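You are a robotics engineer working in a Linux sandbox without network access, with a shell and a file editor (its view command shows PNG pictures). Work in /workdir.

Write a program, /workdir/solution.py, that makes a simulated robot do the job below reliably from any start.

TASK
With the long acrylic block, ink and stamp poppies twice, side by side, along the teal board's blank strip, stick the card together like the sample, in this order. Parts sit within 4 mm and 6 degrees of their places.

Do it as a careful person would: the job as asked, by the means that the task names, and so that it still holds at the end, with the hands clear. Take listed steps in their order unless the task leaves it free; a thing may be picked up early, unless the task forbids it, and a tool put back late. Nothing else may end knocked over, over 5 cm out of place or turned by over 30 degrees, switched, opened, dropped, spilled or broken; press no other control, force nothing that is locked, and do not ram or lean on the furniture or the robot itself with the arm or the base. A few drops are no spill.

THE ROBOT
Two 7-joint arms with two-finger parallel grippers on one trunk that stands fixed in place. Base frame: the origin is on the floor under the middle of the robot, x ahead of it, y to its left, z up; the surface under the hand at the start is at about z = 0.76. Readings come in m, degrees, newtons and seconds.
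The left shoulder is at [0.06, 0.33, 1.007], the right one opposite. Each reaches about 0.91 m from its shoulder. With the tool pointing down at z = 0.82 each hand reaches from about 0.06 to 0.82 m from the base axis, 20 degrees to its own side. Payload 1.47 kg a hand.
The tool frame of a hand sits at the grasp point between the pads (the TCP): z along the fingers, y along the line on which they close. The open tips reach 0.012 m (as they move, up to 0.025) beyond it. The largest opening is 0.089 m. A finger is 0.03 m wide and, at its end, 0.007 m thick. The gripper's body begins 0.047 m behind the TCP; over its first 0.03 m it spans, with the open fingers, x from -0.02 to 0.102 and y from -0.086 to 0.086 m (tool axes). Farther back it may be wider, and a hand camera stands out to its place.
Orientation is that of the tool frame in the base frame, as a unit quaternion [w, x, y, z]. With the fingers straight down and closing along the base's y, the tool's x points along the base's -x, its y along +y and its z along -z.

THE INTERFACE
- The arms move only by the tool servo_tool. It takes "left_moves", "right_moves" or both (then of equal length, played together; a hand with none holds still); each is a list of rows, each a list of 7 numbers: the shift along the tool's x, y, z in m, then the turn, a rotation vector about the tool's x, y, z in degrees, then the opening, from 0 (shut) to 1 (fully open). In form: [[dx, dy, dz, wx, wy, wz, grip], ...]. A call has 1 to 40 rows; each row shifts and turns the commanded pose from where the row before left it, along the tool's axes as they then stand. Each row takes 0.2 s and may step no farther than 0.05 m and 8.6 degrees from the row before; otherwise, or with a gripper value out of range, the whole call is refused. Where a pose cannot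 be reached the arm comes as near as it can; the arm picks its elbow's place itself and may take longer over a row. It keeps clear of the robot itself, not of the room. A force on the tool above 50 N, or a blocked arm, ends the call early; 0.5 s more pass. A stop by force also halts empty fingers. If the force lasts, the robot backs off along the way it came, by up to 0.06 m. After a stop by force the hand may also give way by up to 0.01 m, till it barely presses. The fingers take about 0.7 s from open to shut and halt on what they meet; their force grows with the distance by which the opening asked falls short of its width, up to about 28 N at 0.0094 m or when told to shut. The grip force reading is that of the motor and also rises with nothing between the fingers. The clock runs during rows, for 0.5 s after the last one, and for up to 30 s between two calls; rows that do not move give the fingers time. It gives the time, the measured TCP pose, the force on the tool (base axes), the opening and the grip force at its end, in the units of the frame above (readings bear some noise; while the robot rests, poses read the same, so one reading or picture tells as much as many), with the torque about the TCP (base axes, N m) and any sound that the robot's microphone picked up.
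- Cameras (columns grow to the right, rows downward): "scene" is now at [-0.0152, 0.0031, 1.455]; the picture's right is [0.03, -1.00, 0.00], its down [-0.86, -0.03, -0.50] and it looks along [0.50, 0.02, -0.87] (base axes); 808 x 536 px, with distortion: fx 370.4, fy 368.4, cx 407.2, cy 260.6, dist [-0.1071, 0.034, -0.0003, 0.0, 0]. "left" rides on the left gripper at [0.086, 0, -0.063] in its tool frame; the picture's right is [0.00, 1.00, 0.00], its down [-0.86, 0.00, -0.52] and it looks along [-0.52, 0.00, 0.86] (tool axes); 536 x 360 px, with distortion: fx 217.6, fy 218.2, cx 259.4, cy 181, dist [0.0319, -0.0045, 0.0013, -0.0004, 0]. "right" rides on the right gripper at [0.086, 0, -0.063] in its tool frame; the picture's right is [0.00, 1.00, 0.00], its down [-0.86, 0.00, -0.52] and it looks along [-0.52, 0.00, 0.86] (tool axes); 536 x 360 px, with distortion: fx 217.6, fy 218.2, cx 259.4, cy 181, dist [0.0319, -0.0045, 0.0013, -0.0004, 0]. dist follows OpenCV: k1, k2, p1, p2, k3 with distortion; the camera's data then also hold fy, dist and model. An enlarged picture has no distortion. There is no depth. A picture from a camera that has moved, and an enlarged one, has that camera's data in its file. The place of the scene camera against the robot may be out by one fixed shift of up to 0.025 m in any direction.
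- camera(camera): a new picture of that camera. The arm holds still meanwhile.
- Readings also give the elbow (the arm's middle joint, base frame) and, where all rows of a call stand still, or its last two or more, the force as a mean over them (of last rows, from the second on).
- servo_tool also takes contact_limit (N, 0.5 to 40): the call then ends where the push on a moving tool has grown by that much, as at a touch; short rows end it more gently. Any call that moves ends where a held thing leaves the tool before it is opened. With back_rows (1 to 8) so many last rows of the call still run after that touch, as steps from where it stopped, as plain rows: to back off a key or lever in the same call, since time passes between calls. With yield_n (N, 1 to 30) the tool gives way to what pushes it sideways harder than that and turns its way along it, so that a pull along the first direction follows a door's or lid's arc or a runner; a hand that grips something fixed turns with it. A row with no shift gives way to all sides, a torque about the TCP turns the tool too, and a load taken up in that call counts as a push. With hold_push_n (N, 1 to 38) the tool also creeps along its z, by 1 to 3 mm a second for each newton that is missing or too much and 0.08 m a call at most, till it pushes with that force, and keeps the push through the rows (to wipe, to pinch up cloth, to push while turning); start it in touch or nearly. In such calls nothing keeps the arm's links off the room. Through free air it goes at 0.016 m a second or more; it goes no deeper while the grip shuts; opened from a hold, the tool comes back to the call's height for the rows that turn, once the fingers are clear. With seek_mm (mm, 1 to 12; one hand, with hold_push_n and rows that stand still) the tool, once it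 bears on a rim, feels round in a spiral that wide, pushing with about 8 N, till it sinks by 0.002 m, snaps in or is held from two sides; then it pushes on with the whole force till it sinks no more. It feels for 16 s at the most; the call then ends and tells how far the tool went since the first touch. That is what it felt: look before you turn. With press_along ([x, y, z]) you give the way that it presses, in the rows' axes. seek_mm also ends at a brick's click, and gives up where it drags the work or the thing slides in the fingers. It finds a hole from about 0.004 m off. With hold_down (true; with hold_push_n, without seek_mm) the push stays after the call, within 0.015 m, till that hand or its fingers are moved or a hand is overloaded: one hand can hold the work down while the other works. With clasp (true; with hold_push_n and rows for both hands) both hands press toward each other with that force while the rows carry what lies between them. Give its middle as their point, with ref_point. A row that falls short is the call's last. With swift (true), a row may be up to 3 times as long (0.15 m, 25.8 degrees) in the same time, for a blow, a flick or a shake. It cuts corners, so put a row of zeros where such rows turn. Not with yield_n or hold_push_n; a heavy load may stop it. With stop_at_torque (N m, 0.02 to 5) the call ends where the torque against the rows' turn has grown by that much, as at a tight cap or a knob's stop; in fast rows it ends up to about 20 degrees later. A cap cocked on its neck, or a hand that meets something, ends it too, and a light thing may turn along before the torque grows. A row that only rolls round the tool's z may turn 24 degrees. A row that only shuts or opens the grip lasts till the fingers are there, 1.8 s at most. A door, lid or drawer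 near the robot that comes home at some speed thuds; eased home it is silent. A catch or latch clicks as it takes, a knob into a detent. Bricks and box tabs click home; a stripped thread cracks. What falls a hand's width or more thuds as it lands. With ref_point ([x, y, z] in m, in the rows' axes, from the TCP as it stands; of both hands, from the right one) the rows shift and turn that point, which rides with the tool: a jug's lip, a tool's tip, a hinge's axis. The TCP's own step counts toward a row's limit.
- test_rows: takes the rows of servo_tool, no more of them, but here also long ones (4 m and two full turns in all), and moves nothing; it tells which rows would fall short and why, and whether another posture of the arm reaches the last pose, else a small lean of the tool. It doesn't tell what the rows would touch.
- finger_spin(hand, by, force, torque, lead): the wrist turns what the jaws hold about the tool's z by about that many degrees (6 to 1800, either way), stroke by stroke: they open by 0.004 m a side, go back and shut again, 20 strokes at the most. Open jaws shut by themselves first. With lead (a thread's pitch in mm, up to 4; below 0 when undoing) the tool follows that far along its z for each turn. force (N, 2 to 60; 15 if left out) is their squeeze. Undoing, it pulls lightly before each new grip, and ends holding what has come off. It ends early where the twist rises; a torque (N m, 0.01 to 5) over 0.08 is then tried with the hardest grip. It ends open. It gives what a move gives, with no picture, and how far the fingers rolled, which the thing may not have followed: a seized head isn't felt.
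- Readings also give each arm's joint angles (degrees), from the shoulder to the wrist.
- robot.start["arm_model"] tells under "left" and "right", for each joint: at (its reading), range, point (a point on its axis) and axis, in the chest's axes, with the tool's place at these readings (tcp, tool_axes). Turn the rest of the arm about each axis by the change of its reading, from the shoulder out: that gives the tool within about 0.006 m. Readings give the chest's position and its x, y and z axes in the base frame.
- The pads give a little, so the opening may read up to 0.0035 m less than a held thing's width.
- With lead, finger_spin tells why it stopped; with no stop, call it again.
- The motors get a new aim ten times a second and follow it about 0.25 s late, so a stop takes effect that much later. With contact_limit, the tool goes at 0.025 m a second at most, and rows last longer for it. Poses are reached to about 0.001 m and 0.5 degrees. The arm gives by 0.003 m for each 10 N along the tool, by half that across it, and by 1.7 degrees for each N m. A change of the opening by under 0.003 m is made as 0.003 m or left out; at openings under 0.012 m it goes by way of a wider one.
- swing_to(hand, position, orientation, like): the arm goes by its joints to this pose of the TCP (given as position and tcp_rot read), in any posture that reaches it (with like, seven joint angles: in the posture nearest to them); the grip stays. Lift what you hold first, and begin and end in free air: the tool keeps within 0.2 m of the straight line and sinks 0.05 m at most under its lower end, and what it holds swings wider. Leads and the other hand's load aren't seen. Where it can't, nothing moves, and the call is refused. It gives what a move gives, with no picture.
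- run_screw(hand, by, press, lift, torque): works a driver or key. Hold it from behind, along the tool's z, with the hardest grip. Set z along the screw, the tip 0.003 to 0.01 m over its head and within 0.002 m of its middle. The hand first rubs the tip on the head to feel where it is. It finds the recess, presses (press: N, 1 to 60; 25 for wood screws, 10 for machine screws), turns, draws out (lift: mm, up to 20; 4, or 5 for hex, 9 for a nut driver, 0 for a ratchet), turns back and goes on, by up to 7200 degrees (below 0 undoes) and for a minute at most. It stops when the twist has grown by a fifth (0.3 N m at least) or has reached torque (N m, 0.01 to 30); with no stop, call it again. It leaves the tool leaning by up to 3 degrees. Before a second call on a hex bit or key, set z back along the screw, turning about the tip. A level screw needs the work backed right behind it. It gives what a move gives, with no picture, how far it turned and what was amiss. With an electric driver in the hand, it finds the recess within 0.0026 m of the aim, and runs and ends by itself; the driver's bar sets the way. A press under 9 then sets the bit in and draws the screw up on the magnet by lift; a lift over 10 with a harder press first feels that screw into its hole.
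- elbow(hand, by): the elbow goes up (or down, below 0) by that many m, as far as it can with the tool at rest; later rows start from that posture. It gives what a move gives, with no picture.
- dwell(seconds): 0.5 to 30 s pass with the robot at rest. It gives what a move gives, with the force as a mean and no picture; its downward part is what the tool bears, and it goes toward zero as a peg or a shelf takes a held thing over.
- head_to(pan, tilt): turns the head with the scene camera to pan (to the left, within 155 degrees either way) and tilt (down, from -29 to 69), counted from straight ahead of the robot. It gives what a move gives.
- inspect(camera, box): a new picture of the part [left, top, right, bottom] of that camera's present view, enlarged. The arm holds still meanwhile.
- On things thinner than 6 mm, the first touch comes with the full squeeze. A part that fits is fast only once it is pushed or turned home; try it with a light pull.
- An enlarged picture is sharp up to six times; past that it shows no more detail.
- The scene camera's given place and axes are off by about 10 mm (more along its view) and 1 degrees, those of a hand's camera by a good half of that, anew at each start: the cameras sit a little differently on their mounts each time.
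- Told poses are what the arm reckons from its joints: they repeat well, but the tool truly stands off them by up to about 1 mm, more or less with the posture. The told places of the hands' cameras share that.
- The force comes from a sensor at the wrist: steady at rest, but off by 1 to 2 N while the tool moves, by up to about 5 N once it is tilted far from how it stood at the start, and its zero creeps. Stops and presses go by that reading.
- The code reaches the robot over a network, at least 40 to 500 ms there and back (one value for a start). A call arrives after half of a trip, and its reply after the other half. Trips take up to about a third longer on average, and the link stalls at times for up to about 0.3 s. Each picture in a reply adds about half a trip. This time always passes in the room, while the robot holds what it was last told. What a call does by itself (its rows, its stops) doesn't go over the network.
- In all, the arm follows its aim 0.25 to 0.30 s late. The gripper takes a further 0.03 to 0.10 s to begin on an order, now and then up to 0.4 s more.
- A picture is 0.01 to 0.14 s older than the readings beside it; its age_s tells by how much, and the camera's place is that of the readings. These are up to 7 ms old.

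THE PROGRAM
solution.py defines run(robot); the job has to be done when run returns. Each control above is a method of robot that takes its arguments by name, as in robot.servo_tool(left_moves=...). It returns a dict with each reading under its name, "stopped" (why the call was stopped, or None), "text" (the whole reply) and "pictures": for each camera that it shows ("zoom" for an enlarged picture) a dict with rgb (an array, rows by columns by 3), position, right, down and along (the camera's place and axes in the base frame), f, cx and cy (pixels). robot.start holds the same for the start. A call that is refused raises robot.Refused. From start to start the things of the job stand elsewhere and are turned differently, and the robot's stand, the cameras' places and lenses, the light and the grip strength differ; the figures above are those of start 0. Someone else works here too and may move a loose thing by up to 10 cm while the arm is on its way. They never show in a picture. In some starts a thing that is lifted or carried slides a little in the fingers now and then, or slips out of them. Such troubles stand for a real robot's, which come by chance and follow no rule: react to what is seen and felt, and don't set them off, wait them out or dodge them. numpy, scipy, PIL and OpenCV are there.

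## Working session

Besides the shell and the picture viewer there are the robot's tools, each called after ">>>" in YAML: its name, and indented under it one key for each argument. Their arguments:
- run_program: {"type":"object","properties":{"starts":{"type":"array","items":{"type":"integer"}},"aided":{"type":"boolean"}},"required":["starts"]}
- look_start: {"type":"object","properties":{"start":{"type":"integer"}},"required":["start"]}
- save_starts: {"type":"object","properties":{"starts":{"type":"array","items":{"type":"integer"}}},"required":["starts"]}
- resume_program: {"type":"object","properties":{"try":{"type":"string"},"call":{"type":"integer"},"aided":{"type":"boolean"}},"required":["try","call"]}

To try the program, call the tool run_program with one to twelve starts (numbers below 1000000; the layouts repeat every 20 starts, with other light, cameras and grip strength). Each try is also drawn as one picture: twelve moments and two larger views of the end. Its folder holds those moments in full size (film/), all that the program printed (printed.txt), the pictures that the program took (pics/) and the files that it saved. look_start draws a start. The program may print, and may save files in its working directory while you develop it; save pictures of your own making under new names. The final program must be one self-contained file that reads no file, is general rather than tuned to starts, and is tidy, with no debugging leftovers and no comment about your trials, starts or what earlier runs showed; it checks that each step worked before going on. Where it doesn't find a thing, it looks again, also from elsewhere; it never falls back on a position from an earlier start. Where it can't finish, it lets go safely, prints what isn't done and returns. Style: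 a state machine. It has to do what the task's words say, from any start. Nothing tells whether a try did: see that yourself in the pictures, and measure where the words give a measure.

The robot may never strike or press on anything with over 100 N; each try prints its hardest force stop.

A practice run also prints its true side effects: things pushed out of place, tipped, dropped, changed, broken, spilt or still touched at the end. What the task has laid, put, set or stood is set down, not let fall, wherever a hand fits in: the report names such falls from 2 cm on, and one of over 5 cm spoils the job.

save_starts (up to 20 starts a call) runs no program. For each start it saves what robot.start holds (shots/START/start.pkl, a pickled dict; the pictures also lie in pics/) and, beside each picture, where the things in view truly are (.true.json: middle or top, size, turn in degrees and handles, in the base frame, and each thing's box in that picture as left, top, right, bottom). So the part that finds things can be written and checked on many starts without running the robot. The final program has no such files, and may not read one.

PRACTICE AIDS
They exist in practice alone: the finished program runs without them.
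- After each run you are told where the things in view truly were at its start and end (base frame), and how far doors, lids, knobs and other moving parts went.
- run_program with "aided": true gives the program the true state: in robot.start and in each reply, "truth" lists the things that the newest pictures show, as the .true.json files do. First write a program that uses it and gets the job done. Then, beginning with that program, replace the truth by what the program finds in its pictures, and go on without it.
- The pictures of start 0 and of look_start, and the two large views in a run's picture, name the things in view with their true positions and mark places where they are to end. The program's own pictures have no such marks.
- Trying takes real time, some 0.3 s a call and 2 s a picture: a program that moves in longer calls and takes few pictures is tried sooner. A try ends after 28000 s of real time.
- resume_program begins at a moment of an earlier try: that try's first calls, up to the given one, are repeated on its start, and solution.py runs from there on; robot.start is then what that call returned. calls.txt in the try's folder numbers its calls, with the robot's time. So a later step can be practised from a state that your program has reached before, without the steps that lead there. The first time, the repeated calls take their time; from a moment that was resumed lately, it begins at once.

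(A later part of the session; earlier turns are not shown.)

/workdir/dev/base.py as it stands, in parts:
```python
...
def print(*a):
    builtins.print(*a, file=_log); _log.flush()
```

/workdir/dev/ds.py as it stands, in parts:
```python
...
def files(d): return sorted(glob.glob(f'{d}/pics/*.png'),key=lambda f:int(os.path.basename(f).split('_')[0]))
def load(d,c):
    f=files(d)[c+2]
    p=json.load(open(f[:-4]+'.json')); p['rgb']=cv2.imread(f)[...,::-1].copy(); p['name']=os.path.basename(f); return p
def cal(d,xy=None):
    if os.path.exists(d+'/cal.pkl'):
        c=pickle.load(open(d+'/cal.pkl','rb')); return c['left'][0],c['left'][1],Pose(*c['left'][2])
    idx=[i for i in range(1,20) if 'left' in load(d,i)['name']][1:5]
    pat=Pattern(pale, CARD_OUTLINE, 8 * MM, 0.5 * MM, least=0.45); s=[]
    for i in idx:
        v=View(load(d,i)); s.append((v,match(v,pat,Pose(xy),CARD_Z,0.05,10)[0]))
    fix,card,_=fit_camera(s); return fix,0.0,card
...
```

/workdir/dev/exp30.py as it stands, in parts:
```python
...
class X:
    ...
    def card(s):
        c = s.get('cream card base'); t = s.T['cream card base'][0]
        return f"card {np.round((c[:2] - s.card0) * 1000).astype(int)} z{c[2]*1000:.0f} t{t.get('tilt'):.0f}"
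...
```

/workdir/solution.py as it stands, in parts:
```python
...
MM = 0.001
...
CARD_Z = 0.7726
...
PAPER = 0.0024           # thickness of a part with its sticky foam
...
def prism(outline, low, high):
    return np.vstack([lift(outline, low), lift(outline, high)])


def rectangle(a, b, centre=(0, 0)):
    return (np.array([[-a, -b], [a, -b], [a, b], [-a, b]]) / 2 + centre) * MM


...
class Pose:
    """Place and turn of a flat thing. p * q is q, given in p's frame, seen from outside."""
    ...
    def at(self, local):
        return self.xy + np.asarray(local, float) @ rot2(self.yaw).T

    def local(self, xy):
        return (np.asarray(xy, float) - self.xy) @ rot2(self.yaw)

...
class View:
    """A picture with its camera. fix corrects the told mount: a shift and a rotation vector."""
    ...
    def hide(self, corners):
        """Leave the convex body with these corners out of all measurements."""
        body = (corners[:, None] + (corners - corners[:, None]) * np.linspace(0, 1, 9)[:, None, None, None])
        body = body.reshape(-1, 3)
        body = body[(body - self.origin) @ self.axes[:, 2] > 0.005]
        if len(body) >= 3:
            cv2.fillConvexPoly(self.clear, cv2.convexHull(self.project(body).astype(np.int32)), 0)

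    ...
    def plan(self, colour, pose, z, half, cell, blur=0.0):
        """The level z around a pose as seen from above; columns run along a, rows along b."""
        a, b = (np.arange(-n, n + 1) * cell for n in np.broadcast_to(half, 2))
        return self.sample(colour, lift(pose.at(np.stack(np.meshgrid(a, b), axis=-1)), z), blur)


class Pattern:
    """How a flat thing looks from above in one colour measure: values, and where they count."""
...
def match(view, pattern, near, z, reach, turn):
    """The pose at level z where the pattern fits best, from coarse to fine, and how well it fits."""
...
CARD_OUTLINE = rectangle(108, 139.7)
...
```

>>> resume_program:
  try: "074_start57"
  call: 571
  aided: true

```text
start 57: the program ran to its end; ended at 743 s after 79 calls; force stops 0; side effects: pc centre on the floor; picture: runs/088_start57/film.png
truly, at the start (base frame, m): long acrylic block middle [0.658, -0.31, 0.772], turned 156.0 degrees; blank strip middle [0.387, -0.162, 0.78], turned -90.0 degrees; red dotted border middle [0.465, -0.162, 0.78], turned -90.0 degrees; red dotted border middle [0.507, -0.162, 0.78], turned -90.0 degrees; green banner middle [0.503, 0.17, 0.78], turned -90.0 degrees; red paper poppy middle [0.443, 0.208, 0.78], turned -90.0 degrees; orange paper poppy middle [0.443, 0.136, 0.78], turned -90.0 degrees; black poppy centre middle [0.379, 0.208, 0.781], turned -90.0 degrees; black poppy centre middle [0.379, 0.136, 0.781], turned -90.0 degrees; black ink pad middle [0.474, -0.349, 0.769], turned -5.0 degrees; sample card easel middle [0.504, 0.01, 0.831], turned -90.0 degrees; cream card base middle [0.395, 0.01, 0.772], turned -90.0 degrees; teal layout board middle [0.435, 0.01, 0.769], turned -90.0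 degrees; poppy field cling stamp middle [0.658, -0.31, 0.762], turned -24.0 degrees; stamp scrub pad middle [0.645, -0.55, 0.767], turned -93.0 degrees; grid paper middle [0.736, 0.048, 0.763], its own corners [[0.597, 0.264, 0.763], [0.596, -0.168, 0.763], [0.875, -0.169, 0.763], [0.876, 0.263, 0.763]], 100% lying open
truly, at the end (base frame, m): long acrylic block middle [0.658, -0.311, 0.772], turned 156.0 degrees; blank strip middle [0.404, 0.012, 0.774], turned -90.0 degrees; red dotted border middle [0.368, 0.012, 0.774], turned -90.0 degrees; red dotted border middle [0.439, 0.012, 0.774], turned -90.0 degrees; green banner middle [0.35, 0.044, 0.774], turned -90.0 degrees; red paper poppy middle [0.35, -0.008, 0.774], turned -90.0 degrees; orange paper poppy middle [0.349, -0.041, 0.774], turned -92.0 degrees; black poppy centre middle [0.35, -0.009, 0.777], turned -90.0 degrees; cream card base middle [0.39, 0.012, 0.772], turned -90.0 degrees; teal layout board middle [0.43, 0.011, 0.769], turned -90.0 degrees; stamp cleaner spray trigger middle [0.598, -0.67, 0.94], turned to -0.0 degrees (shut 0.0, open 20.0); black ink pad middle [0.474, -0.348, 0.769], turned -5.0 degrees; grid paper middle [0.736, 0.048, 0.763], its own corners [[0.597, 0.264, 0.763], [0.596, -0.168, 0.763], [0.875, -0.169, 0.763], [0.876, 0.263, 0.763]], 100% lying open; stamp cleaner spray middle [0.625, -0.685, 0.872], turned -30.0 degrees; white card strip middle [0.752, 0.045, 0.765], its own corners [[0.725, 0.116, 0.766], [0.722, -0.024, 0.765], [0.779, -0.025, 0.765], [0.782, 0.114, 0.766]], 100% lying open; stamp scrub pad middle [0.645, -0.55, 0.767], turned -93.0 degrees
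truly, parts that move: stamp cleaner spray trigger turns from 0 (shut) to 20 (open) degrees: -0 at the start, -0 to -0 on the way, -0 at the end
```

```bash
cd /workdir/runs; cat 088_start57/exp.txt
```

```text
lifted red p-10:788 orang-43:774 black-11:791 black-43:777 cream10:772
down red p-11:774 orang-43:774 black-11:777 black-43:777 cream10:772
dab True
red p-11:774 orang-43:774 black-11:777 black-43:777 cream9:772
lifted red p-11:774 orang-43:774 black-11:777 black-43:791 cream10:772 poppy-310:762
down red p-11:774 orang-43:774 black-11:777 black-43:777 cream10:772 poppy-310:762
TILT before blacen:-41,-53 blacen:-40,-21 blastr:14,0 greban:-40,32 orapop:-41,-53 redbor:-22,0 redbor:49,0 redpop:-41,-21
TILT grip 0.0396 27.6
TILT 40 [('teal ', 40), ('cream', 40), ('teal ', 40), ('cream', 40)] [-0.4 -1.5 -6.2]
TILT 80 [('teal ', 80), ('cream', 80), ('teal ', 80), ('cream', 80)] [-1.2 -1.  -2.2]
TILT after  blacen:-40,-21 blastr:14,0 greban:-40,32 orapop:-41,-53 redbor:-22,0 redbor:49,0 redpop:-40,-20
TILT LOOSE [('blacen', 32)] of 8
```

```bash
cd /workdir/dev; cp final_v74.py ../solution.py; cat > /tmp/cl2.py <<'E'
import sys; sys.path.insert(0,'/workdir/dev')
from ds import *
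def photo(view, colour, outline, pose, z):
    p = Pattern(colour, 0.95 * outline, 4 * MM, blur=0.7 * MM, least=0.7)
    p.values, clear = view.plan(colour, pose, z, p.half, p.cell); p.weights = p.inside * clear; return p
def view(d,i,fix,half):
    v=View(load(d,i),fix); ax=v.picture
    T=np.array([ax['right'],ax['down'],ax['along']]).T@np.array([[0,1,0],[-0.857,0,-0.515],[-0.515,0,0.857]])
    tcp=np.array(ax['position'])-T@(0.086,0,-0.063); gap=0.022
    fing=np.array([(x,y,zz) for h,th,zz in ((0.014,0.009,.026),(0.018,0.016,-0.004),(0.02,0.03,-0.06)) for x in (-h,h) for y in (gap/2,gap/2+th)])
    for side in (1,-1): v.hide(tcp+(fing*(1,side,1))@T.T)
    tip=tcp+T@(0.010,0,0.026); v.hide(prism(Pose(tip[:2]).at(rectangle(*half)),tip[2]-0.003,tip[2]+0.003))
    return v,tcp
for s,xy in ((6,(.295,.01)),(13,(.345,-.04)),(18,(.445,.01))):
    d=f'/workdir/runs/080_start{s}'; fix,_,card=cal(d,xy)
    lines=[l for l in open(d+'/exp.txt') if ' up ' in l]; pics=[]
    for i in range(20,len(files(d))-2):
        f=files(d)[i+2]; j=json.load(open(f[:-4]+'.json'))
        if 'left' in f and j['position'][2]<0.90 and (-0.965<j['along'][2]<-0.92 or -0.80<j['along'][2]<-0.68): pics.append(i)
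    z=[json.load(open(files(d)[i+2][:-4]+'.json'))['position'][2] for i in pics]
    up=[i for i,h in zip(pics,z) if min(z)+0.0035<h<min(z)+0.009]
    print(d[-11:],len(lines),len(up))
    if len(up)!=len(lines): continue
    for i,l in zip(up,lines):
        half=(30,30) if l.startswith('red') else (25,72)
        (v0,t0),(v1,t1)=view(d,i-1,fix,half),view(d,i,fix,half); out=''
        corner=CARD_OUTLINE.max(axis=0); around=np.clip(card.local(t0[:2])+rectangle(70,70),-corner,corner)
        for col,o,zz in ((inked,around,CARD_Z+PAPER),(inked,CARD_OUTLINE,CARD_Z+PAPER),(pale,1.15*CARD_OUTLINE,CARD_Z)):
            p=photo(v0,col,o,card,zz); out+=' | '+' '.join(f'{match(v1,p,card,zz+r*MM,0.7*MM,0)[1]:.2f}' for r in (0,3,4.5,6))
        print('  ',l[:16],'CLING' if 'CLING' in l else '     ',f'{(t1-t0)[2]*1000:.1f}',out)
E
python3 /tmp/cl2.py
```

```text
/080_start6 20 20
   red pape slide L CLING 6.0  | 0.40 0.63 0.70 0.74 | 0.58 0.57 0.59 0.63 | 0.89 0.86 0.82 0.75
   red pape twist O       5.3  | 0.71 0.85 0.87 0.86 | 0.50 0.55 0.53 0.51 | 0.96 0.92 0.85 0.76
   red pape s0slide       5.5  | 0.51 0.70 0.75 0.79 | 0.64 0.63 0.58 0.56 | 0.94 0.90 0.84 0.76
   red pape s2.7 OK       5.6  | 0.75 0.85 0.91 0.94 | 0.74 0.74 0.71 0.68 | 0.95 0.93 0.88 0.80
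   red pape s1.8 LO CLING 5.5  | 0.82 0.88 0.91 0.91 | 0.69 0.75 0.76 0.76 | 0.94 0.93 0.90 0.83
   red pape slide O       5.4  | 0.47 0.72 0.77 0.82 | 0.67 0.66 0.61 0.58 | 0.94 0.91 0.87 0.79
   red pape twist O       5.8  | 0.76 0.87 0.93 0.94 | 0.75 0.76 0.72 0.66 | 0.95 0.93 0.88 0.80
   red pape s0slide       5.2  | 0.42 0.71 0.76 0.81 | 0.63 0.59 0.56 0.56 | 0.94 0.91 0.87 0.79
   red pape s2.7 OK       5.9  | 0.76 0.86 0.91 0.93 | 0.74 0.73 0.68 0.64 | 0.96 0.93 0.88 0.80
   red pape s1.8 OK       5.6  | 0.73 0.85 0.91 0.93 | 0.73 0.72 0.68 0.64 | 0.95 0.92 0.88 0.79
   red pape slide L CLING 5.5  | 0.38 0.68 0.72 0.77 | 0.54 0.67 0.72 0.74 | 0.79 0.88 0.91 0.90
   red pape twist O       5.1  | 0.81 0.91 0.93 0.92 | 0.76 0.74 0.67 0.60 | 0.97 0.93 0.87 0.78
   red pape s0slide       5.7  | 0.39 0.74 0.78 0.83 | 0.65 0.67 0.62 0.59 | 0.94 0.93 0.89 0.81
   red pape s2.7 OK       6.4  | 0.70 0.80 0.87 0.93 | 0.71 0.71 0.66 0.64 | 0.96 0.94 0.89 0.81
   red pape s1.8 OK       5.3  | 0.79 0.91 0.95 0.94 | 0.76 0.77 0.71 0.65 | 0.96 0.93 0.88 0.81
   green ba slide O       5.7  | 0.00 0.00 0.80 0.83 | 0.42 0.45 0.48 0.55 | 0.90 0.89 0.85 0.79
   green ba twist O       5.6  | 0.75 0.90 0.93 0.95 | 0.64 0.69 0.73 0.74 | 0.92 0.91 0.88 0.82
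   green ba s0slide       4.8  | 0.00 0.85 0.88 0.91 | 0.51 0.52 0.58 0.64 | 0.91 0.89 0.86 0.79
   green ba s2.7 OK       6.3  | 0.19 0.90 0.93 0.96 | 0.60 0.64 0.68 0.71 | 0.91 0.90 0.87 0.82
   green ba s1.8 LO       6.3  | 0.68 0.88 0.91 0.93 | 0.62 0.69 0.73 0.74 | 0.91 0.91 0.88 0.83
080_start13 16 16
   red pape slide O       6.2  | 0.62 0.69 0.71 0.73 | 0.68 0.68 0.64 0.60 | 0.96 0.93 0.89 0.83
   red pape twist O       5.8  | 0.75 0.85 0.89 0.89 | 0.54 0.58 0.59 0.58 | 0.96 0.94 0.90 0.84
   red pape s0slide       6.0  | 0.63 0.72 0.76 0.80 | 0.69 0.70 0.67 0.64 | 0.96 0.93 0.89 0.82
   red pape s2.7 OK       5.5  | 0.78 0.88 0.92 0.92 | 0.76 0.77 0.75 0.71 | 0.97 0.94 0.89 0.83
   red pape s1.8 LO CLING 5.3  | 0.77 0.84 0.86 0.87 | 0.74 0.77 0.78 0.78 | 0.93 0.93 0.91 0.86
   red pape slide O       5.5  | 0.43 0.73 0.77 0.81 | 0.70 0.70 0.67 0.64 | 0.96 0.93 0.88 0.82
   red pape twist O       6.0  | 0.76 0.87 0.92 0.92 | 0.75 0.78 0.76 0.73 | 0.97 0.94 0.90 0.83
   red pape s0slide       5.3  | 0.61 0.72 0.76 0.79 | 0.68 0.67 0.65 0.63 | 0.96 0.93 0.88 0.82
   red pape s2.7 OK       5.2  | 0.78 0.88 0.91 0.92 | 0.77 0.78 0.76 0.72 | 0.97 0.94 0.90 0.84
   red pape s1.8 OK       5.7  | 0.73 0.84 0.90 0.92 | 0.74 0.76 0.74 0.71 | 0.98 0.93 0.89 0.82
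   red pape slide O       5.8  | 0.62 0.70 0.74 0.78 | 0.68 0.69 0.67 0.64 | 0.96 0.93 0.89 0.83
   red pape twist O       6.4  | 0.78 0.88 0.91 0.91 | 0.77 0.78 0.75 0.71 | 0.97 0.94 0.90 0.84
   red pape s0slide       5.1  | 0.61 0.71 0.75 0.80 | 0.67 0.68 0.66 0.64 | 0.95 0.92 0.88 0.82
   red pape s2.7 OK       6.0  | 0.77 0.85 0.90 0.92 | 0.75 0.76 0.74 0.70 | 0.96 0.93 0.90 0.84
   red pape s1.8 OK       5.1  | 0.80 0.91 0.93 0.93 | 0.77 0.78 0.75 0.71 | 0.97 0.94 0.89 0.83
   green ba slide L CLING 5.7  | 0.00 0.00 0.58 0.79 | 0.11 0.32 0.44 0.57 | 0.90 0.89 0.87 0.84
080_start18 18 18
   red pape slide O       4.8  | 0.49 0.77 0.80 0.81 | 0.73 0.69 0.63 0.59 | 0.94 0.89 0.83 0.74
   red pape twist O       6.4  | 0.82 0.91 0.93 0.93 | 0.79 0.78 0.72 0.66 | 0.96 0.92 0.86 0.78
   red pape s0slide       5.6  | 0.35 0.71 0.75 0.77 | 0.68 0.67 0.63 0.57 | 0.94 0.89 0.83 0.73
   red pape s2.7 OK       6.0  | 0.77 0.85 0.90 0.93 | 0.76 0.77 0.73 0.70 | 0.95 0.91 0.86 0.77
   red pape s1.8 OK       5.0  | 0.78 0.88 0.91 0.90 | 0.77 0.76 0.72 0.66 | 0.96 0.92 0.85 0.76
   red pape slide O       5.8  | 0.50 0.75 0.78 0.81 | 0.69 0.67 0.62 0.59 | 0.93 0.91 0.86 0.77
   red pape twist O       5.9  | 0.83 0.90 0.93 0.93 | 0.80 0.78 0.73 0.69 | 0.95 0.91 0.85 0.77
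   red pape s0slide       5.4  | 0.59 0.78 0.82 0.86 | 0.72 0.69 0.65 0.63 | 0.92 0.90 0.84 0.74
   red pape s2.7 OK       6.2  | 0.80 0.89 0.93 0.93 | 0.78 0.77 0.73 0.68 | 0.95 0.91 0.85 0.76
   red pape s1.8 OK       5.9  | 0.81 0.90 0.93 0.93 | 0.79 0.78 0.73 0.68 | 0.96 0.90 0.84 0.74
   red pape slide O       5.6  | 0.34 0.72 0.76 0.79 | 0.68 0.67 0.61 0.59 | 0.94 0.89 0.82 0.72
   red pape twist O       5.0  | 0.87 0.94 0.93 0.91 | 0.81 0.79 0.72 0.66 | 0.96 0.91 0.84 0.73
   red pape s0slide       5.8  | 0.44 0.71 0.75 0.79 | 0.69 0.68 0.63 0.60 | 0.92 0.91 0.86 0.76
   red pape s2.7 OK       5.9  | 0.79 0.88 0.92 0.93 | 0.78 0.75 0.70 0.66 | 0.95 0.91 0.84 0.73
   red pape s1.8 OK       5.9  | 0.81 0.90 0.94 0.94 | 0.79 0.78 0.73 0.69 | 0.95 0.93 0.88 0.79
   green ba slide O       5.6  | 0.00 0.78 0.80 0.83 | 0.49 0.47 0.51 0.56 | 0.89 0.88 0.82 0.76
   green ba twist O       5.5  | 0.82 0.92 0.92 0.91 | 0.72 0.79 0.79 0.76 | 0.94 0.92 0.87 0.80
   green ba s0slide CLING 5.0  | 0.00 0.62 0.71 0.81 | 0.35 0.54 0.65 0.78 | 0.91 0.90 0.87 0.85
```

```bash
cd /workdir/runs; grep -n -B22 -A6 "STOP.* 99 N" 077_start1/log.txt | grep -vE "pic [0-9]+ call" | cut -c1-170; n=$(grep -oE "STOP [0-9]+ .* 99 N" 077_start1/log.txt | awk '{print $2}'); sed -n "$((n-6)),$((n+1))p" 077_start1/calls.txt; echo; grep -E "STOP.*passed its limit" 07[5-9]*/log.txt 07[0-4]*/log.txt | sed 's/(the readings.*//' | cut -c1-150
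```

```text
1718-   see red poppy (247.2,-85.4,0.3) q 0.97 near (247.4,-86.6,-0.9) base 771.0 card (-69.6,82.0,0.4)
1719-   see red poppy (247.8,-85.4,-0.9) q 0.97 near (247.4,-86.6,-0.9) base 771.0 card (-69.0,82.0,-0.8)
1720-   see red poppy (247.8,-85.7,-0.1) q 0.97 near (247.4,-86.6,-0.9) base 772.6 card (-69.0,81.7,0.0)
1721-   see red poppy (248.6,-85.9,-0.2) q 0.96 near (247.4,-86.6,-0.9) base 772.6 card (-68.2,81.5,-0.1)
1722-   see red poppy (248.6,-86.3,-0.2) q 0.94 near (247.4,-86.6,-0.9) base 775.0 card (-68.3,81.1,-0.1)
1723-   see red poppy (249.8,-86.9,-0.5) q 0.94 near (247.4,-86.6,-0.9) base 775.0 card (-67.0,80.5,-0.4)
1724-   see red poppy (249.5,-87.1,0.5) q 0.90 near (247.4,-86.6,-0.9) base 778.8 card (-67.3,80.3,0.6)
1725-   see red poppy (251.5,-88.2,-0.5) q 0.90 near (247.4,-86.6,-0.9) base 778.8 card (-65.3,79.2,-0.4)
1726-   see red poppy (250.2,-87.7,0.2) q 0.87 near (247.4,-86.6,-0.9) base 781.2 card (-66.6,79.7,0.3)
1727-   see red poppy (252.7,-89.1,-0.6) q 0.87 near (247.4,-86.6,-0.9) base 781.2 card (-64.1,78.3,-0.5)
1728-FIND red poppy call 1057 t 1330.7 cpu 213
1730-   see red poppy (247.5,-85.4,-0.1) q 0.97 near (247.8,-85.4,-0.9) base 771.0 card (-69.3,82.0,0.0)
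1731-   LAID red poppy pressed False err (-29.3,103.0,0.0) gap 44.3
1732-PICK red poppy call 1060 t 1334.2 cpu 214
1733-   settle off [-0.5, 0.1, 0.3] yaw -0.0 n 1065 j7 39.1
1734-   touch True at [251.7, -88.8, 800.5] tip 775.2 low 792.9 F [0.0, -0.2, 1.4]
1735-      true red paper poppy: (249, -83, 772, -91, 0)
1736-   open 20.0 gap 22.4 gf 18.1 at [252.6, -86.9, 800.5] F [1.5, 3.1, 5.7]
1738-   see red poppy (249.1,-84.2,-1.3) q 0.95 near (248.7,-84.5,0.1) base 771.0 card (-67.7,83.2,-1.2)
1739-   held (4.4,-0.1,-144.1) hang 29.5 gap 22.4 gf 18.1
1740:   STOP 1071 stopped in row 1 (left hand): the force on the tool passed its limit at 99 N (the readings are from after the stop); the commanded pose is now the measu
1741-      true red paper poppy: (251, -83, 772, -92, 0)
1742-   SETBACK pick stopped in row 1 (left hand): the force on the tool passed its limit at 99 N (the readings are from after the stop); the commanded pose is now the me
1743-RECOVER red poppy call 1071 t 1344.0 cpu 214
1745-   see red poppy (250.1,-78.4,-2.1) q 0.96 near (247.3,-85.6,0.0) base 760.0 card (-66.8,89.0,-2.0)
1746-   see red poppy (249.8,-84.7,-2.2) q 0.97 near (247.3,-85.6,0.0) base 772.6 card (-67.0,82.7,-2.1)
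1065 1338.8 s servo_tool
1066 1340.0 s servo_tool
1067 1341.4 s servo_tool
1068 1342.2 s servo_tool
1069 1343.2 s servo_tool
1070 1343.3 s camera
1071 1344.0 s servo_tool
1072 1345.0 s servo_tool

077_start1/log.txt:   STOP 603 stopped in row 3 (right hand): the force on the tool passed its limit at 50 N 
077_start1/log.txt:   STOP 1071 stopped in row 1 (left hand): the force on the tool passed its limit at 99 N 
077_start1/log.txt:   STOP 1261 stopped in row 3 (left hand): the force on the tool passed its limit at 50 N 
077_start1/log.txt:   STOP 1282 stopped in row 4 (left hand): the force on the tool passed its limit at 50 N 
077_start1/log.txt:   STOP 1303 stopped in row 4 (left hand): the force on the tool passed its limit at 50 N 
077_start1/log.txt:   STOP 1315 stopped in row 4 (left hand): the force on the tool passed its limit at 50 N 
```

```bash
cd /workdir; cmp solution.py dev/final_v74.py && echo same; wc -l solution.py; ls runs | tail -5; cat dev/wrap.py; cat dev/tilt.py; cat dev/resume_tilt.py; cat dev/build.sh
```

```text
same
1369 solution.py
084_start57
085_start57
086_start57
087_start57
088_start57


# ======== development wrapper
import time as _time, pickle as _pickle
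_log = open('log.txt', 'w')
def _L(*a):
    print(*a, file=_log); _log.flush()
Pose.__repr__ = lambda s: f'({s.xy[0]*1000:.1f},{s.xy[1]*1000:.1f},{s.yaw:.1f})'
class _Spy:
    def __init__(s, robot):
        s._r = robot; s.start = robot.start; s.Refused = robot.Refused; s.n = 0; s.pics = 0; s.T = {}; s.clock = 0; s.note(robot.start)
    def note(s, r):
        seen = {}
        for t in r.get('truth', []) or []:
            if t['name'] == 'cream card base': s.card = t
            seen.setdefault(t['name'], []).append((*[round(v * 1000) for v in t['centre']], round(t.get('yaw') or 0), round(t.get('tilt') or 0)))
        for k, vs in seen.items():
            old = s.T.setdefault(k, [])
            for v in vs:
                if not any(np.abs(np.subtract(v, o)).max() < (1 if 'acrylic' not in k and 'pad' not in k else 3) for o in old[-6:]):
                    if any(w in k for w in ('acrylic','blank strip','border','banner','poppy c','paper poppy','easel','teal','cream')) or k=='black ink pad': _L(f'      true {k}: {v}')
                    old.append(v)
    def __getattr__(s, name):
        def call(**kw):
            r = getattr(s._r, name)(**kw); s.n += 1
            s.clock = r.get('clock', s.clock)
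            if name in ('camera', 'inspect'): s.pics += 1; _L(f'   pic {s.pics} call {s.n}')
            if r.get('stopped') and 'changed by' not in r['stopped']: _L('   STOP', s.n, r['stopped'])
            for l in r['text'].split('\n'):
                if 'sound' in l or 'heard' in l or 'microphone' in l: _L('   SOUND', l[:150])
            s.note(r); return r
        return call
def _trace(cls, name, before=None, after=None):
    f = getattr(cls, name)
    def g(self, *a, **k):
        if before: before(self, *a, **k)
        try: r = f(self, *a, **k)
        except Setback as e:
            if before: _L('   SETBACK', name, e)
            raise
        if after: after(self, r, *a, **k)
        return r
    setattr(cls, name, g)
for _s in State:
    if _s is not State.DONE:
        _trace(Job, _s.name.lower(), lambda j, _n=_s.name: _L(f'{_n} {j.to_do[0].name if j.to_do else ""} call {j.robot.n} t {j.robot.clock} cpu {_time.process_time():.0f}'))
_r1 = lambda v: np.round(v, 1).tolist()
_trace(Thing, 'find_in', None, lambda t, r, view, near, base, reach, turn: _L(f'   see {t.name} {r[0]} q {r[1]:.2f} near {near} base {base*1000:.1f}' + (f' card {t.hand.card.inverse()*r[0]}' if r[0] else '')))
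_trace(Hand, 'settle', None, lambda h, r, pose, z: _L(f'   settle off {_r1((h.position-lift(pose.xy,z))*1000)} yaw {h.pose.yaw-pose.yaw:.1f} n {h.robot.n} j7 {h.read("joint angles")[6]}'))
_trace(Hand, 'touch', None, lambda h, r, low: _L(f'   touch {r} at {_r1(h.position*1000)} tip {(h.position[2]-tip_reach(h.read("finger_gap")))*1000:.1f} low {low*1000:.1f} F {_r1(h.read("force")-h.tare)}'))
_trace(Hand, 'set_opening', None, lambda h, r, o: _L(f'   open {o*1000:.1f} gap {h.read("finger_gap")*1000:.1f} gf {h.read("grasp_force")} at {_r1(h.position*1000)} F {h.read("force").tolist()}'))
_trace(Job, 'calibrate_hand', None, lambda j, r, h: _L(f'   cal {h.side} {h.card} level {h.level*1000:.1f} fix {_r1(h.fix*1000)}'))
_held = lambda j, r, t=None: (t := t or j.block) and _L(f'   held {t.held} hang {t.hang*1000:.1f} gap {t.hand.read("finger_gap")*1000:.1f} gf {t.hand.read("grasp_force")}')
_trace(Job, 'measure_grip', None, _held); _trace(Job, 'watch_block', None, _held)
_trace(Job, 'aim_for', None, lambda j, r, t: _L(f'   aim {t.hand.card.inverse()*r}'))
_press = Hand.press
def _p(h, force, seconds, rest=0.0):
    send, p0, out = h.send, h.position, []
    def s2(rows, **k):
        r = send(rows, **k); out.append(f'{_r1((h.position-p0)*1000)}{_r1(h.read("force")-h.tare)}'); return r
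    h.send = s2
    try: _press(h, force, seconds, rest)
    finally: del h.send; _L('   press', len(out), ' '.join(out[-2:]).replace(', ', ','))
Hand.press = _p
_match = match
def match(view, pattern, near, z, reach, turn):
    r = _match(view, pattern, near, z, reach, turn)
    if pattern.colour in (pale, teal) or pattern.least == 0.4: _L(f'   match {pattern.colour.__name__} {r[0]} rel {near.inverse()*r[0]} q {r[1]:.2f}')
    if turn == 0 and reach < MM: _L(f'   lift {z*1000:.1f} q {r[1]:.2f}')
    return r
_trace(Job, 'stays_behind', None, lambda j, r, p, m: r or _L('   CLING'))
_trace(Hand, 'dab', None, lambda h, r, f: _L(f'   dab {r} tip {(h.position[2]-tip_reach(0))*1000:.1f} {h.reading["text"][:200]!r}'))
def _final(job, robot):
    if 'truth' not in robot.start: return
    r = job.robot.camera(camera='scene'); c = job.robot.card; card = Pose(c['centre'][:2], c['yaw'] + 90); out = []
    goals = {'blank strip': [(13.5, 0)], 'red dotted border': [(47.5, 0), (-20.5, 0)], 'green banner': [(-40, 32)], 'red paper poppy': [(-40, -21)],
             'orange paper poppy': [(-40, -52)], 'black poppy centre': [(-40, -21), (-40, -52)]}
    for t in r['truth']:
        if t['name'] in goals:
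            p = card.local(t['centre'][:2]) * 1000; g = min(goals[t['name']], key=lambda g: np.linalg.norm(p - g))
            out.append(f"{t['name'].split()[0][:3]}{t['name'].split()[-1][:3]} {p[0]-g[0]:.0f},{p[1]-g[1]:.0f},{t['yaw']-c['yaw']:.0f},z{t['centre'][2]*1000-772:.0f}")
    _L('FINAL card', c['centre'], c['yaw'], '|', ' | '.join(out))
def run(robot):
    job = Job(_Spy(robot))
    try: job.run()
    finally:
        try: _final(job, robot)
        except Exception as e: _L('no final', repr(e))
        _L('END', job.robot.n, job.robot.pics, job.robot.clock)
        _pickle.dump({h.side: (h.fix, h.level, h.card and (h.card.xy, h.card.yaw)) for h in (job.left, job.right)}, open('cal.pkl', 'wb'))
_fit = fit_card
def fit_card(view, near):
    r = _fit(view, near); _L(f'   cardfit {r} rel {r and near.inverse()*r}'); return r
_find = Job.find
def _f(j):
    r = _find(j); t = j.thing
    if t.place is not None and t.base < STAND_Z - MM:
        o = [j.seen_by(t.hand, p).at(p.outline) for p in j.parts if p.stuck and p is not t and p is not t.beneath and not p.beneath]
        _L(f'   LAID {t.name} pressed {t.stuck} err {(t.hand.card*t.place).inverse()*t.pose} gap {clearance(t.pose.at(t.outline), o)*1000:.1f}')
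    return r
Job.find = _f
_shift = Hand.shift
def _sh(h, by, **k):
    r = _shift(h, by, **k)
    if k.get('contact_limit') == 3.0: _L(f'   sweep {_r1(np.asarray(by)*1000)} stop {r} at {_r1(h.card.local(h.position[:2])*1000)} z {h.position[2]*1000-25.3:.1f} F {_r1(h.push)}')
    return r
Hand.shift = _sh
def _bonds(j):
    h = j.left; out = []
    names = {'strip': 'blank strip', 'lower border': 'red dotted border', 'banner': 'green banner', 'red poppy': 'red paper poppy', 'orange poppy': 'orange paper poppy'}
    def rel(p):
        T = j.robot._r.camera(camera='left')['truth']; c = [t for t in T if t['name'] == 'cream card base'][0]; card = Pose(c['centre'][:2], c['yaw'] + 90)
        qs = [card.local(t['centre'][:2]) for t in T if t['name'] == names.get(p.name, 'black poppy centre')]
        return min(qs, key=lambda q: np.linalg.norm(q - p.place.xy)) * 1000 if qs else np.full(2, np.nan)
    h.fly(h.card * spot(-30, 0, 90), 0.83, 0)
    for p in (j.parts[6], j.parts[7], j.parts[5], j.parts[3], j.parts[4], j.parts[1], j.parts[0]):
        if not p.stuck: continue
        j.to_do = [p]; p.hand = h if p.hand is h else p.hand
        pose = j.seen_by(h, p); R = rot2(h.card.yaw)
        if p.slack >= 40: start, d = pose.xy + R @ (-3 * MM * (p.slack > 40), 87 * MM), -R[:, 1]
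        else: start, d = pose.xy + R @ (-(p.width / 2 + 8.5 * MM), 0), R[:, 0]
        h.rise_to(0.815); h.move((Pose(start, h.yaw), 0.815)); a = rel(p)
        h.settle(Pose(start, h.yaw), p.base + p.thickness + 4 * MM + tip_reach(0)); hit = h.touch(p.base + 1.2 * MM + tip_reach(0)); F = []
        h.shift(lift(1.5 * MM * d, 0))
        for k in range(18 * (not hit)):
            h.shift(lift(0.35 * MM * d, 0)); F.append(round(float(-h.push[:2] @ d), 1))
            if F[-1] > 0.8: break
        h.shift(lift(-3 * MM * d, 0)); h.rise_to(0.815); b = rel(p)
        out.append(f"{p.name[:3]}{'C' if p.beneath else ''} {'HIT' if hit else 'ok' if F[-1] > 0.8 else 'FREE'} {len(F)} {max(F, default=0)} d{np.linalg.norm(b - a):.0f}")
    j.to_do = []; _L('BONDS', ' | '.join(out)); h.park()
BOND_TEST = False
_final0 = _final
def _final(job, robot):
    _final0(job, robot)
    if BOND_TEST and 'truth' in robot.start: _bonds(job)

# ======== tilt test of a finished card: the whole board is stood on its end
def tilt_test(robot, h, log):
    names = ('blank strip', 'red dotted border', 'green banner', 'red paper poppy', 'orange paper poppy', 'black poppy centre')
    short = lambda t: t['name'].split()[0][:3] + t['name'].split()[-1][:3]
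    def get(T, name): return [t for t in T if t['name'] == name]
    def state(label, board):
        out = []
        for at, z in ((spot(-30, -20, 90), 0.84), (spot(-30, 20, 90), 0.9)):
            h.fly(board * spot(-40, 0) * at, z, OPEN); T = robot.camera(camera='left')['truth']
            if not get(T, 'cream card base'): continue
            c = get(T, 'cream card base')[0]; card = Pose(c['centre'][:2], c['yaw'] + 90)
            for t in T:
                p = card.local(t['centre'][:2]) * 1000
                if t['name'] in names and not any(n == short(t) and np.linalg.norm(p - q) < 3 for n, q in out): out.append((short(t), p))
        log(label, ' '.join(f'{n}:{p[0]:.0f},{p[1]:.0f}' for n, p in sorted(out, key=lambda o: (o[0], o[1][0] // 20, o[1][1])))); return out
    def board_pose():
        s = get(robot.camera(camera='scene')['truth'], 'blank strip'); h.fly(Pose(s[0]['centre'][:2] if s else (0.35, 0.05), 90) * spot(0, 30), 0.97, OPEN)
        T = robot.camera(camera='left')['truth']; b = (get(T, 'teal layout board') or get(T, 'cream card base'))[0]
        return Pose(b['centre'][:2], b['yaw'] + 90) * spot(40 * (b['name'] != 'teal layout board'), 0), b
    board, _ = board_pose(); before = state('TILT before', board)
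    pose = board * spot(-48, -172, 90); z = BOARD_Z + tip_reach(0.066)
    h.fly(pose, z + 0.02, 0.066); h.settle(pose, z + 6 * MM); h.touch(z - 3 * MM)
    h.shift((0, 0, tip_reach(0.043) - tip_reach(0.066) - 0.5 * MM))
    with suppress(Setback): h.set_opening(0)
    log('TILT grip', h.read('finger_gap'), h.read('grasp_force'))
    hinge, axis, p0, r0 = lift(board.at((0, 0.255)), TABLE_Z), lift(rot2(board.yaw) @ (1, 0), 0), h.aim, h.axes
    def turn(angles):
        Rs = [Rotation.from_rotvec(-a * axis, degrees=True) for a in angles]
        h.send([h.row_to(hinge + R.apply(p0 - hinge), R * r0) for R in Rs])
    try:
        for first in (0, 40):
            turn(np.linspace(first + 2, first + 40, 20)); robot.dwell(seconds=1.0)
            T = robot.camera(camera='left')['truth'] + robot.camera(camera='scene')['truth']
            log('TILT', first + 40, [(t['name'][:5], t['tilt']) for t in T if t['name'] in ('teal layout board', 'cream card base')], np.round(h.push, 1))
        turn(np.linspace(78, 2, 39)); turn([1, 0.3])
    except Setback as e: log('TILT setback', e)
    h.set_opening(0.07); h.rise_to(0.95); h.park(); after = state('TILT after ', board_pose()[0])
    moved = [(n, round(min((np.linalg.norm(p - q) for m, q in after if m == n), default=99))) for n, p in before]
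    log('TILT LOOSE', [m for m in moved if m[1] > 1], 'of', len(moved))

out = open('exp.txt', 'w')
def log(*a): print(*a, file=out, flush=True)
def run(robot):
    h = Hand(robot, 'left'); h.yaw = 90; h.follow(); tilt_test(robot, h, log)
#!/bin/bash
cd /workdir/dev
cat parts/p[1-5]_*.py > sol.py
if [ "$1" = final ]; then cp sol.py ../solution.py; else cat sol.py wrap.py > ../solution.py; fi
python3 -c "import sol" && wc -l sol.py
```

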